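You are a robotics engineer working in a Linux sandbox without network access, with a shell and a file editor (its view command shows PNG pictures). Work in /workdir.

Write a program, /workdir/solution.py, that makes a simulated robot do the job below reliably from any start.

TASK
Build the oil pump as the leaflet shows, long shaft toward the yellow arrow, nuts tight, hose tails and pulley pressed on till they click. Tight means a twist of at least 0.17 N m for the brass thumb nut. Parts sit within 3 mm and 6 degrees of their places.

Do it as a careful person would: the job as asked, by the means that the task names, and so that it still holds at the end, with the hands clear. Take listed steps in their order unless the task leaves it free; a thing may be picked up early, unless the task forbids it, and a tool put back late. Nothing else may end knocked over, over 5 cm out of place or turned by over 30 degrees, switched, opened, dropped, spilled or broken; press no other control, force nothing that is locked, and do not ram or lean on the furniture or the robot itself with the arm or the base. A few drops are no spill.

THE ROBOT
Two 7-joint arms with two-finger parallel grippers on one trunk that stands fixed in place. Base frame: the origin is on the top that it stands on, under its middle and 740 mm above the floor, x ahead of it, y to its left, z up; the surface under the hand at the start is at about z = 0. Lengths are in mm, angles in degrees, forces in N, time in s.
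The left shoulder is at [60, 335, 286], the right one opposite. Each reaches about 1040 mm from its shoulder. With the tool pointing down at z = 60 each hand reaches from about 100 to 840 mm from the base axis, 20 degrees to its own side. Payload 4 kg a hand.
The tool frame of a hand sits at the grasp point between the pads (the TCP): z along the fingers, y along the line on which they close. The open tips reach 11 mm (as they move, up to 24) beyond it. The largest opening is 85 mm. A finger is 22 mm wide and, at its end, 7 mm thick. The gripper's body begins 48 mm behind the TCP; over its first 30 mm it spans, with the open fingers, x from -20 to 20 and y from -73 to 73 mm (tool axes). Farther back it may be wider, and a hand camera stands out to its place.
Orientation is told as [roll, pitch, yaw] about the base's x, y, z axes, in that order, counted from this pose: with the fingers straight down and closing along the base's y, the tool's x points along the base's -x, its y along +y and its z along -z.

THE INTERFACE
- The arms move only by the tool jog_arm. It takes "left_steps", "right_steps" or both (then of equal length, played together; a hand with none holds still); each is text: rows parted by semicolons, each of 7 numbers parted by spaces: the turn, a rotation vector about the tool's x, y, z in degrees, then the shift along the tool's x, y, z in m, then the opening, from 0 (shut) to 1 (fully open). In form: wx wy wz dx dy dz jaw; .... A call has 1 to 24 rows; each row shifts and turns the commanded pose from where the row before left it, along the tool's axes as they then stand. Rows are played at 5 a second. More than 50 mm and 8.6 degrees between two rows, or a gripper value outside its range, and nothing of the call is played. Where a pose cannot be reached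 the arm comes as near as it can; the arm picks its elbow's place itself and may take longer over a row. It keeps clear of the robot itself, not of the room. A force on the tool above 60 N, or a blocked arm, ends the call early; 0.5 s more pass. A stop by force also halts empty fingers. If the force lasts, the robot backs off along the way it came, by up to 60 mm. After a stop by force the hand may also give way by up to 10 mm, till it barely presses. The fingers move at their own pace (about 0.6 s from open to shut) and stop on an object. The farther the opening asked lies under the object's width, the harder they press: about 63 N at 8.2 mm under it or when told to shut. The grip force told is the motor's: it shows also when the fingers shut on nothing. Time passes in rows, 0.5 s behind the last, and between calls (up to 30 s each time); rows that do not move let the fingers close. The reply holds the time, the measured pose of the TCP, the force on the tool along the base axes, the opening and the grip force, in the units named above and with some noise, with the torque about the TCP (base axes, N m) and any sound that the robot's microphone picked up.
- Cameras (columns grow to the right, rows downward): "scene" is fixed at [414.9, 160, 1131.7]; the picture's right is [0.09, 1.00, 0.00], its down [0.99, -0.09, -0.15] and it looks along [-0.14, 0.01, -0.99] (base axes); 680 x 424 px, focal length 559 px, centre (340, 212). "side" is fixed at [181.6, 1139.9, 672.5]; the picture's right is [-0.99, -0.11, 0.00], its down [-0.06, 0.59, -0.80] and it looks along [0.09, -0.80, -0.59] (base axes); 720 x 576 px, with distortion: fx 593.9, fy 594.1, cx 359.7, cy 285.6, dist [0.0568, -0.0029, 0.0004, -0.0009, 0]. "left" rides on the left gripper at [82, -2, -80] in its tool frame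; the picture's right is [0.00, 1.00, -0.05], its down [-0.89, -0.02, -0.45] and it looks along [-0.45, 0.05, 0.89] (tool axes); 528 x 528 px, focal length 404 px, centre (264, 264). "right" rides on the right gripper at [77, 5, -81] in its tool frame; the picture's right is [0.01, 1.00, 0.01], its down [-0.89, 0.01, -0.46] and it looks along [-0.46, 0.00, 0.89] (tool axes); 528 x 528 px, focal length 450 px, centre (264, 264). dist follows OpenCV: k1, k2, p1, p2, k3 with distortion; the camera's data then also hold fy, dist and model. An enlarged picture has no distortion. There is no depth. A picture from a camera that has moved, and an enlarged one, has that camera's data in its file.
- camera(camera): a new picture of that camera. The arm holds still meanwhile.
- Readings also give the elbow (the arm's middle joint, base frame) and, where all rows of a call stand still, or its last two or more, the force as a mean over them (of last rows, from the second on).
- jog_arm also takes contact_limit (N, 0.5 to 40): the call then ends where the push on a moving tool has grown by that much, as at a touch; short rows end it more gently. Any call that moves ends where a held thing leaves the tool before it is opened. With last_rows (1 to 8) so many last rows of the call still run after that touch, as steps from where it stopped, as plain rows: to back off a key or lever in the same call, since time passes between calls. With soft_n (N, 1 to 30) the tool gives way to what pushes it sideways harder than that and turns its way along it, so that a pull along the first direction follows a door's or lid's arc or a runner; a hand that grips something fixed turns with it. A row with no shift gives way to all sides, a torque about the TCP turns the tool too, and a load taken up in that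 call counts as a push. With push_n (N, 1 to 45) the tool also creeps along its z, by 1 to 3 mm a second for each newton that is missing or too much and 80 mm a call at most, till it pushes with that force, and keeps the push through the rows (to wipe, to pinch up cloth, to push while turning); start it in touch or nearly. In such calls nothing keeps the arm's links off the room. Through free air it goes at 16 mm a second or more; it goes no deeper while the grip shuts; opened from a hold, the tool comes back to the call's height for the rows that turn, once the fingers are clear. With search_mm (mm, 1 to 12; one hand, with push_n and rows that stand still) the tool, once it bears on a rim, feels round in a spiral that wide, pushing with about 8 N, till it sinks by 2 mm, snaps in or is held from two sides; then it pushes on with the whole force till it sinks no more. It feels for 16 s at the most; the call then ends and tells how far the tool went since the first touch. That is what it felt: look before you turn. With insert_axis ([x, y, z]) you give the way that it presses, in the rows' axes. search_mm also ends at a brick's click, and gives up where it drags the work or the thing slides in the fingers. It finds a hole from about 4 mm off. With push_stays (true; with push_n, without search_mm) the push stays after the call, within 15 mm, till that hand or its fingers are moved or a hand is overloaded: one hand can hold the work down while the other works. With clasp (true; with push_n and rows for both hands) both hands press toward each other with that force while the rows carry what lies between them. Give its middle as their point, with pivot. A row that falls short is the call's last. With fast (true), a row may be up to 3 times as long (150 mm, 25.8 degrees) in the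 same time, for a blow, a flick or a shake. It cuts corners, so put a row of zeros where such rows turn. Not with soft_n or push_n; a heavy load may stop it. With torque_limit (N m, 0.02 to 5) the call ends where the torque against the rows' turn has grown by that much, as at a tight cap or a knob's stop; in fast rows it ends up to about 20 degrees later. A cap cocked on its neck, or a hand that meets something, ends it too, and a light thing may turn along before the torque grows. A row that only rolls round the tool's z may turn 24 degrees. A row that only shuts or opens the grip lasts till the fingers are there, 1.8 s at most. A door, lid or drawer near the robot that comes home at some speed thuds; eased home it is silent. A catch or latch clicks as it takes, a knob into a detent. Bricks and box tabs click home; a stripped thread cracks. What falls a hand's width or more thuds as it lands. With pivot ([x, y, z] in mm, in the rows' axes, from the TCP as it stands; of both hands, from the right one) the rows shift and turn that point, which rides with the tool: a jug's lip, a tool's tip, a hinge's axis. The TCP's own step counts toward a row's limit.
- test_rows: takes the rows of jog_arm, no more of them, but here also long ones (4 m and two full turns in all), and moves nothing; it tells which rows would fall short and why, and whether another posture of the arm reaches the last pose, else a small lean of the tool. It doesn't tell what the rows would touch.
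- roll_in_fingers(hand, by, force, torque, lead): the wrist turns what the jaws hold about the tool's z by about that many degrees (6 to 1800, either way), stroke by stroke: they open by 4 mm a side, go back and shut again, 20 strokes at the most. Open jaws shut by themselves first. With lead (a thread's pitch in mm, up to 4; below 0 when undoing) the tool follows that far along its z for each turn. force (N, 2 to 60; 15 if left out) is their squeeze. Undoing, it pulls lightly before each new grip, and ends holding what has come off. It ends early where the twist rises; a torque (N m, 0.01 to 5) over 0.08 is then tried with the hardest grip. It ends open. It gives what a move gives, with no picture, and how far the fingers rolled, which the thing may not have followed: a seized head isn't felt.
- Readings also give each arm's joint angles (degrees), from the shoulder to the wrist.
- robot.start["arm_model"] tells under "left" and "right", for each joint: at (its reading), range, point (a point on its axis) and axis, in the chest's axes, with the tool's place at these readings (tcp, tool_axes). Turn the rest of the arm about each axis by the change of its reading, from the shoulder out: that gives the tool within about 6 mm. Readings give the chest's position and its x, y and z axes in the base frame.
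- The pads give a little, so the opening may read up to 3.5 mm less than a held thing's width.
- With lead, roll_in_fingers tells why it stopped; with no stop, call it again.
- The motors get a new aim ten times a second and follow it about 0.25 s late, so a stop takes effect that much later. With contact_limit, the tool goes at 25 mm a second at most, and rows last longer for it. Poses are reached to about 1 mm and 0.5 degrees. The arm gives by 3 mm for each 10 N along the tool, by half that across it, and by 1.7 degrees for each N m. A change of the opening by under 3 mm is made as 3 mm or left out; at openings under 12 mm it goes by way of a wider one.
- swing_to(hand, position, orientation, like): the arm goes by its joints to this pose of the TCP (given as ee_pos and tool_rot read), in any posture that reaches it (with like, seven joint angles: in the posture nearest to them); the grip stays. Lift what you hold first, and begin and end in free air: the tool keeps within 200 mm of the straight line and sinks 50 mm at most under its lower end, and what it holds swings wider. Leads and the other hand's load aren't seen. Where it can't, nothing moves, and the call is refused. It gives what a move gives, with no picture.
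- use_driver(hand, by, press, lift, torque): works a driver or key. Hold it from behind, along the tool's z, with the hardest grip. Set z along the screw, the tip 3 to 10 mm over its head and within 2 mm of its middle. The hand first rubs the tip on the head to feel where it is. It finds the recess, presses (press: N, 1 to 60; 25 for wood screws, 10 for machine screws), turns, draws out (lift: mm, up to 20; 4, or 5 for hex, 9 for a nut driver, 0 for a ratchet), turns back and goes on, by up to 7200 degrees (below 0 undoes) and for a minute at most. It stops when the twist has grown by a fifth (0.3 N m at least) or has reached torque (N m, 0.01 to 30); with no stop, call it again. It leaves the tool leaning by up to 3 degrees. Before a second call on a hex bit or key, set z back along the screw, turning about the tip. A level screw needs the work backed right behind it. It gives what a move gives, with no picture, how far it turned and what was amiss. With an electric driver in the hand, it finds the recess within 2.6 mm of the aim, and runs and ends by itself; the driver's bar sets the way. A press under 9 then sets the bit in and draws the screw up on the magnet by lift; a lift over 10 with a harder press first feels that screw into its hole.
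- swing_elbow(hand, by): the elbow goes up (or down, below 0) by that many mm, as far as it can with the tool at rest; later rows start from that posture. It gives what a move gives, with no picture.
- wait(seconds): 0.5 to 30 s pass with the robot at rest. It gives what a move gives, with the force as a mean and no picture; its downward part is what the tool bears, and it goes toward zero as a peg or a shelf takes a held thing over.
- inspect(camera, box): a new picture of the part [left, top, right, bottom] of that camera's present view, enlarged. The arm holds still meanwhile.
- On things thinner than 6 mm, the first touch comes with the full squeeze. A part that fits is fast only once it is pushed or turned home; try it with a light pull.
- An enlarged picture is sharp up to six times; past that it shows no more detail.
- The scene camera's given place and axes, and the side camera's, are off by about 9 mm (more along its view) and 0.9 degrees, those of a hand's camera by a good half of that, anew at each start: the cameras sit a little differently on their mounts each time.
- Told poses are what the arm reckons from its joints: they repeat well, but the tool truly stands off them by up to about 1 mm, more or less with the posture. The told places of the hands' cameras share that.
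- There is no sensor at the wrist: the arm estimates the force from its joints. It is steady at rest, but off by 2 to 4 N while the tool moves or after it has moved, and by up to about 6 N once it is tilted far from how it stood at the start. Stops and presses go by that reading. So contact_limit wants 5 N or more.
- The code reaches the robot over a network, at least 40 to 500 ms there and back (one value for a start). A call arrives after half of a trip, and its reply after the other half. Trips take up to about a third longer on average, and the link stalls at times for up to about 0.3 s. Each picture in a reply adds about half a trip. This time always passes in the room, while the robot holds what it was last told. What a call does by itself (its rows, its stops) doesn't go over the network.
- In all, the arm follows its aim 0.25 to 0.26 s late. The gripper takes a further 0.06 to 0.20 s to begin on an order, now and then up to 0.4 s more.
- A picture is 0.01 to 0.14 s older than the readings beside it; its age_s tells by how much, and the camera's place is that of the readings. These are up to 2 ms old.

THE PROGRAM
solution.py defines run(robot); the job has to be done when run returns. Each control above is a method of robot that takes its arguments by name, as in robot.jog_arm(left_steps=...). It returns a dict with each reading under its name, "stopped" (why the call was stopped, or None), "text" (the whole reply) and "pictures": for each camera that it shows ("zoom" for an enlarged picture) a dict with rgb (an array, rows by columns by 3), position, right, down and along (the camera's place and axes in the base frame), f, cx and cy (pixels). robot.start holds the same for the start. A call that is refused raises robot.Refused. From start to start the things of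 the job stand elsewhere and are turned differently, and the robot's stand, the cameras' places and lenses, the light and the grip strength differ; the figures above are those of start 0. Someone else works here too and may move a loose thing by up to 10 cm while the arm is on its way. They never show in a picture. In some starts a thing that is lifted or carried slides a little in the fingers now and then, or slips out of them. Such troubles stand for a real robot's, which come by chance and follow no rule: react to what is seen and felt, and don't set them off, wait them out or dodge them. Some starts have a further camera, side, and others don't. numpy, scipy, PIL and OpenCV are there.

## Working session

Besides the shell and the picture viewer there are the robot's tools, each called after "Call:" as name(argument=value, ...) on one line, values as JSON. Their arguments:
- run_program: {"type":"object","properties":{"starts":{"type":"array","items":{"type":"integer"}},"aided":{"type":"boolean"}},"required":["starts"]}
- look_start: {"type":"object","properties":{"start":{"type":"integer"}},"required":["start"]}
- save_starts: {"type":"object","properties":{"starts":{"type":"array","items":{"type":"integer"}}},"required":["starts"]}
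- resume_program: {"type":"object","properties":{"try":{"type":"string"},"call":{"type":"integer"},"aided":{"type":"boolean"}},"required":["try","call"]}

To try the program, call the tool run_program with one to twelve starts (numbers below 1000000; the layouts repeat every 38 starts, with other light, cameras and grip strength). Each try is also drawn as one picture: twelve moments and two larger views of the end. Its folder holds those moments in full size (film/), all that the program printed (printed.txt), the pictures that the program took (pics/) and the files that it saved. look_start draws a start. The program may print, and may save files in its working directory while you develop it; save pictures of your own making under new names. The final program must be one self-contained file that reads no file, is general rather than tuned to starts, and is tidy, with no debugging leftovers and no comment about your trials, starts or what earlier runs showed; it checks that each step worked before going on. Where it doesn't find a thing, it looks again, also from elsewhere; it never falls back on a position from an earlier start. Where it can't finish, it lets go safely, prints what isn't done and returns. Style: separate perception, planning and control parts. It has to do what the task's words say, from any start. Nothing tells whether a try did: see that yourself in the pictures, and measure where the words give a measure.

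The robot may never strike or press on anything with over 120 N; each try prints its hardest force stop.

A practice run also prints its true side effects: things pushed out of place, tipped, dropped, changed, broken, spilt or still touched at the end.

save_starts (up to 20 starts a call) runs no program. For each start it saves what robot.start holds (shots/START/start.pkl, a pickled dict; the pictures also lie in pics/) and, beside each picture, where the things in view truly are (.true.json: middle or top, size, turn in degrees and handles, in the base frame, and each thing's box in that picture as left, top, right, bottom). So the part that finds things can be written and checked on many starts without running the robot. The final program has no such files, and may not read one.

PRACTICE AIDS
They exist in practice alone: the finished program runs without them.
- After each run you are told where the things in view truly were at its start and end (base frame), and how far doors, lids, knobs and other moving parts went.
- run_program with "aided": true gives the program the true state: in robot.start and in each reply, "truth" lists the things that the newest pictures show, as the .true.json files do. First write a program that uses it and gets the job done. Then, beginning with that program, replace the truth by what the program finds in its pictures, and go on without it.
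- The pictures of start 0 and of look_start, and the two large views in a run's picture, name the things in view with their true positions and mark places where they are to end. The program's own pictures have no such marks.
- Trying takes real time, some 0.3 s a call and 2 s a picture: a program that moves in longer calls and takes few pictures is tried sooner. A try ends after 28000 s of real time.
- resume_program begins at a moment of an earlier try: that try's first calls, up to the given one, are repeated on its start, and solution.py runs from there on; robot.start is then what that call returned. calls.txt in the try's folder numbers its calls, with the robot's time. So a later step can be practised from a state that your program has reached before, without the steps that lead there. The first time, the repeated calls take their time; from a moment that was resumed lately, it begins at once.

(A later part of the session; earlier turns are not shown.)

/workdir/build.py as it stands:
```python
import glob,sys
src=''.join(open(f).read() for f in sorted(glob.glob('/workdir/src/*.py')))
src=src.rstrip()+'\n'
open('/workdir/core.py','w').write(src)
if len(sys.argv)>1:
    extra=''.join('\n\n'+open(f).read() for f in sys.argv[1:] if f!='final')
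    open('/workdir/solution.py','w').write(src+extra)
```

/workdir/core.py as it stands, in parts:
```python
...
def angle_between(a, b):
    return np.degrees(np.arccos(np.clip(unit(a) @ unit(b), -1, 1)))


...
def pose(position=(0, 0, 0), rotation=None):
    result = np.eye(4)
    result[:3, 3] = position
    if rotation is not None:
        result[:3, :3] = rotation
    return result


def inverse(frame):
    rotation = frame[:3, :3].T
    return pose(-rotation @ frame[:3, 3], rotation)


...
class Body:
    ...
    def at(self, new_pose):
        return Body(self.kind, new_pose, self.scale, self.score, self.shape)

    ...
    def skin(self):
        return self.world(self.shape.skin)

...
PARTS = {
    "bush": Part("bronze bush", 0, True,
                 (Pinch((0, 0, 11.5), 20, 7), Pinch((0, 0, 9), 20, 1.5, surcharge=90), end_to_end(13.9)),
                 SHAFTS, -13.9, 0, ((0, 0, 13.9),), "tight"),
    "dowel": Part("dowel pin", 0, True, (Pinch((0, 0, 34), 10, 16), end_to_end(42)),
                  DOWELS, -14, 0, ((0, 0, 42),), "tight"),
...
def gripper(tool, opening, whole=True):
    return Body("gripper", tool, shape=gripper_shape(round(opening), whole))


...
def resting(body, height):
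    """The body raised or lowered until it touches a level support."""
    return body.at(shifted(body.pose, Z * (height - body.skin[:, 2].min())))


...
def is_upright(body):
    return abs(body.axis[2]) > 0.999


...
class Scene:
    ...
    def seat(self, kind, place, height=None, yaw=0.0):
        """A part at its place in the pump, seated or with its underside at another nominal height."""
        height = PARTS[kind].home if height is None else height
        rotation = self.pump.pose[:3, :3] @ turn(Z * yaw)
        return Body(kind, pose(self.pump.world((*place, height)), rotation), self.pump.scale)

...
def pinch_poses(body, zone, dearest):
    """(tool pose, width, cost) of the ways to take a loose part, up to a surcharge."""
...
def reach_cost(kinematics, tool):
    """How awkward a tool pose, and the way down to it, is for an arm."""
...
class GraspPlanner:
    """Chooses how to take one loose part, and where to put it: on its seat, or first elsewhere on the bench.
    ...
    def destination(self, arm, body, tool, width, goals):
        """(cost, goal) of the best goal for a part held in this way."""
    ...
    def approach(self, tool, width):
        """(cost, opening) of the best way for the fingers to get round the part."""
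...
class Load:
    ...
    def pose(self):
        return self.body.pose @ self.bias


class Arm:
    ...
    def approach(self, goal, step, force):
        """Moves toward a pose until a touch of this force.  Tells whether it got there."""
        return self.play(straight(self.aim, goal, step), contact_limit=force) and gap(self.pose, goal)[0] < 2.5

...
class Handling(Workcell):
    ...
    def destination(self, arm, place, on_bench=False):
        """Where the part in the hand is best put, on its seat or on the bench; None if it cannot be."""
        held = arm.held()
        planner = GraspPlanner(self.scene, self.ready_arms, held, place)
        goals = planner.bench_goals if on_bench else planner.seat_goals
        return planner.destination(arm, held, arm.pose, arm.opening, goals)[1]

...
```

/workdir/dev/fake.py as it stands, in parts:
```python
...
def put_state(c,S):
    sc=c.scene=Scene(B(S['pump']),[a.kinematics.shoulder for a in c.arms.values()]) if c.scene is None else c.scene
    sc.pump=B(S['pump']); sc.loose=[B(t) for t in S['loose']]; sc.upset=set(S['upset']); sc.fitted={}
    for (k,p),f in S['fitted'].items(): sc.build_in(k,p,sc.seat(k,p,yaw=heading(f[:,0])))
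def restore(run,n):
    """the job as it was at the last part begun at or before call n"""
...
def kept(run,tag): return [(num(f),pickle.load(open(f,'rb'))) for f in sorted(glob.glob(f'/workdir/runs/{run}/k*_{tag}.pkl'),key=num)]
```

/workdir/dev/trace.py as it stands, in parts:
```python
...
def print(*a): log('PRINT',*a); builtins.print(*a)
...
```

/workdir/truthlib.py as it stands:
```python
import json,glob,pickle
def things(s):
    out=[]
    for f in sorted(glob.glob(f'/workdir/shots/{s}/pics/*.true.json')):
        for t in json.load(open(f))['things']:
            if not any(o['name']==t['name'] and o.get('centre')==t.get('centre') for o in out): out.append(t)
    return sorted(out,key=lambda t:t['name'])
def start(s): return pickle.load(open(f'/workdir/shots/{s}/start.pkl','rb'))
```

View /workdir/v/a.png

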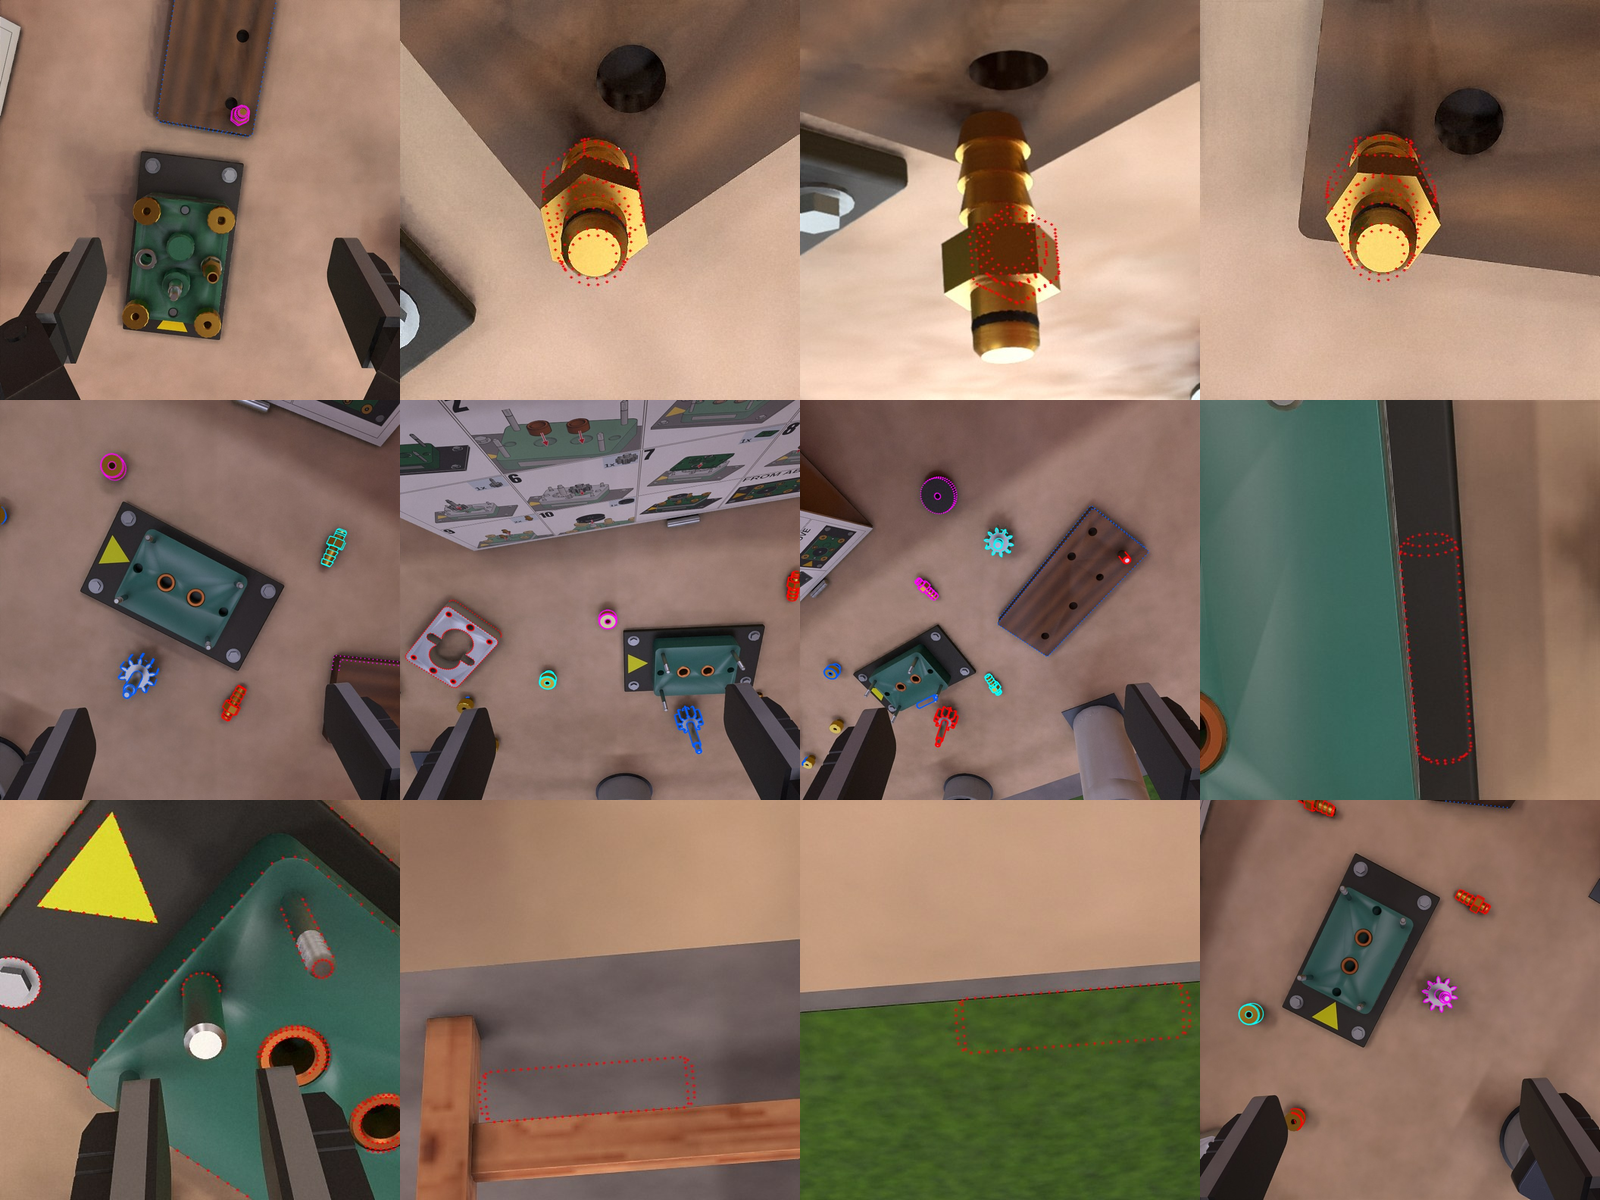

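```bash
cd /workdir/dev && export OMP_NUM_THREADS=1 && cat > q17.py <<'E'
from fake import *
run,n,kind=sys.argv[1],int(sys.argv[2]),sys.argv[3]
c=restore(run,n); d=dict(kept(run,'loose')+kept(run,'watch'))[n]; put_state(c,d)
b=[b for b in c.scene.loose if b.kind==kind and not is_upright(b)][0]; print(b.middle,angle_between(b.axis,Z),b.scale,c.scene.bench,b.skin[:,2].min())
P=GraspPlanner(c.scene,c.ready_arms,b,PARTS[kind].places[-1])
for zone in ((-9,9,12),(-9,-6,12),(6,9,12),(-9,9,3)):
 print(zone)
 for tool,w,cost in pinch_poses(b,zone,100):
    if abs(tool[2,1])>0.01 or tool[2,0]<-0.01 or angle_between(tool[:3,2],-b.axis)>80: continue
    hold=inverse(b.pose)@tool; up=resting(b.at(pose(b.middle)),c.scene.bench); seat=c.scene.seat(kind,P.place,P.part.release)
    print(' tilt %.0f skew %.0f w %.1f'%(angle_between(tool[:3,2],-Z),angle_between(tool[:3,2],-b.axis),w),round(cost,1),np.round(P.approach(tool,w),1),'low up %.1f'%(gripper(up.pose@hold,w).skin[:,2].min()-c.scene.bench),[(round(reach_cost(a.kinematics,tool),0),round(P.destination(a,b,tool,w,P.seat_goals)[0],0),round(P.destination(a,b,tool,w,P.upright_goals)[0],0)) for a in c.ready_arms])
E
python3 q17.py 026_start85 171 bush | sed 's/np.float64//g'; cat mc.py
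```

```text
[540.         430.           2.85898786] 90.0 0.9287715478652285 -6.3921874941553405 -6.3921874941553405
(-9, 9, 12)
 tilt 15 skew 75 w 18.6 6.2 [ 3.3 32.6] low up -58.5 [(inf, inf, inf), (inf, inf, inf)]
 tilt 15 skew 75 w 18.6 93.0 [ 3.3 32.6] low up -63.4 [(inf, inf, inf), (inf, inf, inf)]
 tilt 30 skew 60 w 18.6 99.8 [ 3.3 32.6] low up -31.0 [(inf, inf, inf), (inf, inf, inf)]
 tilt 60 skew 30 w 18.6 100.4 [ 3.3 32.6] low up -0.0 [(inf, inf, (27.0)), (inf, inf, inf)]
(-9, -6, 12)
(6, 9, 12)
 tilt 15 skew 75 w 18.6 6.2 [ 3.3 32.6] low up -58.5 [(inf, inf, inf), (inf, inf, inf)]
 tilt 15 skew 75 w 18.6 94.6 [ 3.3 32.6] low up -61.8 [(inf, inf, inf), (inf, inf, inf)]
(-9, 9, 3)
 tilt 15 skew 75 w 18.6 10.0 [ 3.3 32.6] low up -58.6 [(inf, inf, inf), (inf, inf, inf)]
 tilt 15 skew 75 w 18.6 99.8 [ 3.3 32.6] low up -63.3 [(inf, inf, inf), (inf, inf, inf)]
 tilt 30 skew 60 w 18.6 99.8 [ 3.3 32.6] low up -31.0 [(inf, inf, inf), (inf, inf, inf)]
 tilt 60 skew 30 w 18.6 100.4 [ 3.3 32.6] low up -0.0 [(inf, inf, (27.0)), (inf, inf, inf)]
# Monte Carlo of planning after a drop
from fake import *
from multiprocessing import Pool
RUNS=['019_start%d'%s for s in(2,3,18,19,25)]+['018_start%d'%s for s in(4,24,34,36)]
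CASES=[(k,t) for k in PARTS for t in USUAL_TILTS[k]+ODD_TILTS.get(k,()) if (k,t)!=('cover',180)]
def setup(seed):
    rng=np.random.default_rng(seed); run=RUNS[rng.integers(len(RUNS))]; kind,tilt=CASES[seed%len(CASES)]
    n=max(num(f) for f in glob.glob(f'/workdir/runs/{run}/s[0-9]*_{kind.replace(" ","")}.pkl')); c=restore(run,n); sc=c.scene
    for a in c.arms.values(): a.shunned=[]
    own=[b for b in sc.loose if b.kind==kind]; sc.loose=[b for b in sc.loose if b.kind!=kind]; src=own[0].middle if own else sc.pump.middle
    while seed>=1000 and SHAPES[kind].reach<60:
        p=sc.pump.world((rng.choice([-1,1])*rng.uniform(65,100),rng.uniform(-52,52),0)); b=Body(kind,pose(p,turn(Z*rng.uniform(0,360))@turn(Y*tilt)),sc.pump.scale)
        b=resting(b.at(shifted(b.pose,p-b.middle)),sc.bench+6*b.scale); r=min(o.clearance(b.at(shifted(b.pose,2*Z))) for o in sc.bodies())
        if r>.5: sc.loose.append(b); return c,b,run,tilt,r
    while True:
        p=src+rng.uniform(0,.8)*(sc.pump.middle-src)+rng.normal(0,60,3)
        b=resting(Body(kind,pose(p,turn(Z*rng.uniform(0,360))@turn(Y*tilt)@turn(Z*30*(kind=='hose tail')*0)),sc.pump.scale),sc.bench)
        def room(b): return min(o.clearance(b.at(shifted(b.pose,Z))) for o in sc.bodies())
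        if room(b)>0.5 and sc.relief.bare[sc.relief.grid.index(b.middle)]: break
    if rng.random()<.7:
        o=min(sc.bodies(),key=lambda o:o.distance(b.middle[None])[0]); d=unit((o.middle-b.middle)*(1,1,0))
        for _ in range(150):
            r=room(b)
            if r<1.2: break
            b=b.at(shifted(b.pose,d*max(.7,r*.7)))
    sc.loose.append(b); return c,b,run,tilt,room(b)
def one(seed):
    t=time.process_time(); c,b,run,tilt,r=setup(seed); kind=b.kind; sc=c.scene; place=PARTS[kind].places[-1]
    near=min(sc.bodies(b),key=lambda o:o.clearance(b.at(shifted(b.pose,Z)))); s='%d %s %s %d %s by %s %.0f:'%(seed,run[9:],kind,tilt,b.middle[:2].round(),near.kind,r)
    def drag(body):
        top,step=plan_drag(sc,body); tool,arm=c.toucher(top,body)
        if tool is not None: sc.loose.append(body.at(shifted(body.pose,step*.5)))
    c.drag_free=drag
    for i in range(7):
        try: body,g=c.choose(kind,place)
        except Setback:
            if not any(x.kind==kind for x in sc.loose): s+=' STUCK'; break
            s+=' drag'; continue
        if g.direct: s+=' seat(%.0f)'%g.cost; break
        sc.loose.remove(body); P=GraspPlanner(sc,c.ready_arms,g.body,place); goal=P.destination(g.arm,g.body,g.tool,g.width,P.bench_goals)[1]
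        s+=' w%.0f>%.0f(%.0f)'%(g.width,angle_between(goal.axis,Z),g.cost); sc.loose.append(goal)
    else: s+=' LOOP'
    return s+' %.0fs'%(time.process_time()-t)
if __name__=='__main__':
    for o in Pool(2).imap(one,eval(sys.argv[1])): print(o,flush=True)
```

```bash
cd /workdir && wc -l src/*.py && ls runs | tail -30
```

```text
   119 src/00_head.py
   170 src/10_shape.py
   287 src/15_parts.py
   174 src/20_view.py
    97 src/22_bench.py
   143 src/25_fit.py
   206 src/28_measure.py
   177 src/30_detect.py
   102 src/40_kin.py
    72 src/45_path.py
   473 src/50_plan.py
   217 src/60_arm.py
   154 src/70_cell.py
   402 src/80_job.py
  2793 total
024_start52
024_start53
024_start54
024_start55
024_start58
024_start59
024_start60
024_start61
024_start64
024_start65
024_start66
024_start75
025_start1028
025_start1031
025_start1037
025_start1050
025_start1055
025_start1056
025_start1057
025_start1058
025_start1059
025_start1060
025_start1061
025_start1062
026_start82
026_start85
026_start88
026_start91
026_start96
026_start99
```

```bash
cd /workdir && python3 build.py dev/log.py dev/trace.py; cat src/00_head.py src/40_kin.py src/45_path.py
```

```text
"""Builds the gear oil pump of the leaflet with two arms.

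Units are millimetres, degrees and newtons.  A pose is a 4 x 4 matrix.
Layout of the file: geometry, part models, perception, planning, control, the job.
"""
import contextlib
import copy
import functools
import itertools
from dataclasses import dataclass

import cv2
import numpy as np
from scipy import ndimage
from scipy.optimize import least_squares
from scipy.spatial.transform import Rotation

# ======================================================================================
# Geometry
# ======================================================================================

X, Y, Z = np.eye(3)
HANDS = ("left", "right")
TOOL_DOWN = np.diag([-1.0, 1.0, -1.0])


def rating(option):
    """The cost or merit at the head of a tuple."""
    return option[0]


def unit(v):
    v = np.asarray(v, float)
    return v / np.maximum(np.linalg.norm(v, axis=-1, keepdims=True), 1e-12)


def wrap(angle, period=360.0):
    return (angle + period / 2) % period - period / 2


def heading(v):
    return np.degrees(np.arctan2(v[1], v[0]))


def level(angle):
    """The level unit vector(s) with this heading."""
    a = np.radians(angle)
    return np.stack([np.cos(a), np.sin(a), np.zeros_like(a)], axis=-1)


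def angle_between(a, b):
    return np.degrees(np.arccos(np.clip(unit(a) @ unit(b), -1, 1)))


def turn(axis, angle=None):
    """Rotation matrix about an axis, or of a rotation vector given in degrees."""
    vector = np.asarray(axis, float) if angle is None else unit(axis) * angle
    return cv2.Rodrigues(np.radians(vector))[0]


def turn_vector(rotation):
    return Rotation.from_matrix(rotation).as_rotvec(degrees=True)


def turn_onto(a, b):
    """The shortest rotation that takes direction a to direction b."""
    axis = np.cross(a, b)
    if np.linalg.norm(axis) < 1e-9:
        axis = np.cross(a, X if abs(a[0]) < 0.9 else Y)
    return turn(axis, angle_between(a, b))


def leans(*tilts):
    """No rotation, and those that tip the vertical by these angles to eight sides."""
    return [np.eye(3)] + [turn(level(angle) * tilt) for tilt in tilts for angle in range(0, 360, 45)]


def pose(position=(0, 0, 0), rotation=None):
    result = np.eye(4)
    result[:3, 3] = position
    if rotation is not None:
        result[:3, :3] = rotation
    return result


def inverse(frame):
    rotation = frame[:3, :3].T
    return pose(-rotation @ frame[:3, 3], rotation)


def apply(frame, points):
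    return np.asarray(points, float) @ frame[:3, :3].T + frame[:3, 3]


def shifted(frame, offset):
    return pose(frame[:3, 3] + offset, frame[:3, :3])


def spun(tool, centre, angle):
    """A pose turned about the vertical through a point."""
    return pose(centre, turn(Z * angle)) @ shifted(tool, -centre)


def nudge(change):
    """The pose for three shifts and a rotation vector."""
    return pose(change[:3], turn(change[3:6]))


def gap(a, b):
    """Distance and angle between two poses."""
    cosine = (np.trace(a[:3, :3].T @ b[:3, :3]) - 1) / 2
    return np.linalg.norm(a[:3, 3] - b[:3, 3]), np.degrees(np.arccos(np.clip(cosine, -1, 1)))


def blend(a, b, share):
    rotation = a[:3, :3] @ turn(turn_vector(a[:3, :3].T @ b[:3, :3]) * share)
    return pose(a[:3, 3] + share * (b[:3, 3] - a[:3, 3]), rotation)


# ======================================================================================
# Planning
# ======================================================================================

COLUMN, UPPER_ARM = 9, 17      # an arm's spheres up to these cover its column, and its upper arm and elbow


class Kinematics:
    """One arm's chain: roll and pitch joints by turns, straight up when all read zero."""

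    def __init__(self, start, hand):
        model = start["arm_model"][hand]
        chest = pose(start["chest position"], np.array(start["chest axes"], float).T)
        points = apply(chest, model["point"])
        axes = unit(np.array(model["axis"], float) @ chest[:3, :3].T)
        undo = np.eye(4)
        self.points, self.axes = np.zeros((7, 3)), np.zeros((7, 3))
        for k, reading in enumerate(model["at"]):
            self.points[k], self.axes[k] = apply(undo, points[k]), undo[:3, :3] @ axes[k]
            undo = undo @ self._about(points[k], axes[k], -reading)
        self.tool = undo @ chest @ pose(model["tcp"], np.array(model["tool_axes"], float).T)
        self.limits = np.array(model["range"], float)
        self.signs = np.sign([axis[1 if k % 2 else 2] for k, axis in enumerate(self.axes)])
        self.shoulder = np.array([*self.points[0, :2], self.points[1, 2]])
        self.upper, self.fore = np.diff(self.points[[1, 3, 5], 2])
        self.hand = self.tool[2, 3] - self.points[5, 2]
        self.sideways = self.points[5, 1] - self.points[0, 1]

    @staticmethod
    def _about(point, axis, angle):
        rotation = turn(axis * angle)
        return pose(point - rotation @ point, rotation)

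    def forward(self, joints):
        """The tool's pose, and a point on each joint's axis, and the axes."""
        frame, points, axes = np.eye(4), [], []
        for point, axis, angle in zip(self.points, self.axes, joints):
            points.append(apply(frame, point))
            axes.append(frame[:3, :3] @ axis)
            frame = frame @ self._about(point, axis, angle)
        return frame @ self.tool, np.array(points), np.array(axes)

    def posture(self, tool):
        """Joint angles with the elbow up for a tool pose; the stretched arm's if it is too far."""
        wrist = tool[:3, 3] - self.hand * tool[:3, 2] - self.shoulder
        out = np.sqrt(max(wrist[0] ** 2 + wrist[1] ** 2 - self.sideways ** 2, 1.0))
        swing = heading(wrist) - np.degrees(np.arctan2(self.sideways, out))
        cosine = (out ** 2 + wrist[2] ** 2 - self.upper ** 2 - self.fore ** 2) / (2 * self.upper * self.fore)
        bend = np.arccos(np.clip(cosine, -1, 1))
        lean = np.arctan2(out, wrist[2]) - np.arctan2(self.fore * np.sin(bend), self.upper + self.fore * np.cos(bend))
        forearm = turn(Z * swing) @ turn(Y * np.degrees(lean + bend))
        rest = forearm.T @ tool[:3, :3] @ self.tool[:3, :3].T
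        roll, pitch = heading(rest[:, 2]), np.degrees(np.arccos(np.clip(rest[2, 2], -1, 1)))
        spin = heading([-rest[2, 0], rest[2, 1]])
        if abs(roll) > 125:
            roll, pitch, spin = roll + 180, -pitch, spin + 180
        return wrap(self.signs * np.array([swing, np.degrees(lean), 0, np.degrees(bend), roll, pitch, spin]))

    def margin(self, joints):
        """Degrees to spare at the tightest joint; the rolls need room for the elbow's drift."""
        below = joints - self.limits[:, 0] - (10, 5, 10, 16, 20, 6, 22)
        above = self.limits[:, 1] - joints - (10, 5, 10, 4, 20, 6, 22)
        return min(below.min(), above.min())

    def overreach(self, joints):
        """By how many degrees the elbow is too straight, or the wrist too bent."""
        return max(self.limits[3, 0] + 10 - joints[3], abs(joints[5]) + 4 - self.limits[5, 1])

    def trespass(self, tool):
        """How near the hand and the forearm come to the axis of the other arm's column."""
        wrist = apply(tool, (0, 0, -self.hand))
        points = np.vstack([np.linspace(self.shoulder, wrist, 9), apply(tool, [(40, 0, -100), (0, 0, -45)])])
        return np.linalg.norm((points - self.shoulder * (1, -1, 1))[:, :2], axis=1).min()

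    def follow(self, joints, tools):
        """The postures that the least joint motion gives along a path of tool poses."""
        postures = []
        for goal in tools:
            for _ in range(2):
                tool, points, axes = self.forward(joints)
                jacobian = np.vstack([np.cross(axes, tool[:3, 3] - points).T / 1000, axes.T])
                error = np.r_[(goal[:3, 3] - tool[:3, 3]) / 1000,
                              np.radians(turn_vector(goal[:3, :3] @ tool[:3, :3].T))]
                step = jacobian.T @ np.linalg.solve(jacobian @ jacobian.T + 1e-5 * np.eye(6), error)
                joints = joints + np.degrees(step)
            postures.append(joints)
        return postures

    def keeps_elbow_up(self, joints, tools):
        postures = np.array(self.follow(joints, tools))
        inside = (postures > self.limits[:, 0] + 3) & (postures < self.limits[:, 1] - 3)
        return inside.all() and abs(postures[:, 2]).max() < 40 and abs(postures[-1, 2]) < 25

    def spheres(self, joints):
        """Centres and radii of spheres that cover the arm from its foot to the fingertips."""
        tool, points, _ = self.forward(joints)
        corners = [self.shoulder * (1, 1, 0), self.shoulder, points[3], points[5], apply(tool, (0, 0, -150))]
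        links = [np.linspace(a, b, n, endpoint=False) for a, b, n in zip(corners, corners[1:], (6, 8, 6, 3))]
        hand = apply(tool, [(20, 0, -150), (70, 0, -100), (0, 0, -90), (0, 0, -45), (0, 0, 0)])
        return np.vstack(links + [hand]), np.r_[np.full(23, 52.0), 65, 32, 72, 72, 50]


ROW_MM, ROW_DEGREES = 46.0, 8.4
HOVER = 90.0              # how far behind a grasp the hand stops to look


def straight(a, b, step=ROW_MM):
    """Poses from a (left out) to b, one for each row."""
    distance, angle = gap(a, b)
    count = max(1, int(np.ceil(max(distance / step, angle / ROW_DEGREES))))
    return [blend(a, b, k / count) for k in range(1, count + 1)]


def paced(poses):
    """Resamples a dense path into rows, with a short last one to settle on."""
    cost = np.cumsum([0] + [max(d / ROW_MM, a / ROW_DEGREES) + 1e-6
                            for d, a in map(gap, poses, poses[1:])])
    ease = min(0.3, cost[-1] / 2)
    marks = np.r_[np.linspace(0, cost[-1] - ease, int(np.ceil(cost[-1] - ease)) + 1)[1:], cost[-1]]
    places = np.interp(marks, cost, np.arange(len(poses)))
    steps = np.minimum(places.astype(int), len(poses) - 2)
    return [blend(poses[k], poses[k + 1], place - k) for k, place in zip(steps, places)]


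def raised(tool, height):
    return shifted(tool, Z * max(0.0, height - tool[2, 3]))


def nearest_on(path, tool):
    between = [blend(a, b, share) for a, b in itertools.pairwise(path) for share in np.linspace(0, 1, 21)]
    return min(between, key=lambda other: np.hypot(*gap(other, tool)))


def bearing_down(kinematics, tool, lead):
    """The aim, so many mm lower, with which a tool presses straight down: the arm gives outward as well as up."""
    outward = (tool[:3, 3] - kinematics.shoulder) * (1, 1, 0)
    return shifted(tool, -lead * (Z + outward / max(1100.0, np.linalg.norm(outward) / 0.42)))


def transit(kinematics, joints, start, goal, height, tuck=0.0):
    """A path that rises to `height`, swings round the shoulder with the elbow up, and sinks onto the goal.

    Halfway it is drawn toward the shoulder by the share `tuck` of its reach beyond the folded arm's.
    """
    first, last = raised(start, height), raised(goal, height)
    begin, end = kinematics.posture(first), kinematics.posture(last)
    if begin[5] * joints[5] < 0:
        begin = begin * (1, 1, 1, 1, 1, -1, 1) + (0, 0, 0, 0, 180, 0, 180)
    begin = joints + wrap(begin - joints)
    offsets = [inverse(kinematics.forward(q)[0]) @ p for q, p in ((begin, first), (end, last))]
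    middle = []
    for share in np.linspace(0, 1, 3 + int(np.abs(end - begin).max() / 8)):
        tool = kinematics.forward(begin + share * (end - begin))[0] @ blend(*offsets, share)
        line = first[2, 3] + share * (last[2, 3] - first[2, 3])
        outward = (tool[:3, 3] - kinematics.shoulder) * (1, 1, 0)
        inward = tuck * np.sin(np.pi * share) * max(0.0, np.linalg.norm(outward) - 290)
        middle.append(shifted(raised(tool, line), -inward * unit(outward)))
    return paced([start] + middle + [goal])


def swing_stages(kinematics, joints, path, height):
    """Poses along a path, so close that swings from one to the next stay near it."""
    tools = [raised(tool, height) for tool in path]
    points = np.array([tool[:3, 3] for tool in tools])
    for count in range(1, 6):
        stages = [tools[max(0, len(tools) * k // count - 1)] for k in range(1, count + 1)]
        pairs = list(itertools.pairwise([joints] + [kinematics.posture(stage) for stage in stages]))
        halfway = [kinematics.forward((a + b) / 2)[0][:3, 3] for a, b in pairs]
        strays = [np.linalg.norm(points - point, axis=1).min() for point in halfway]
        if max(abs(a[0] - b[0]) for a, b in pairs) < 90 and max(strays[count > 1:]) < 40:
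            break
    return stages
```

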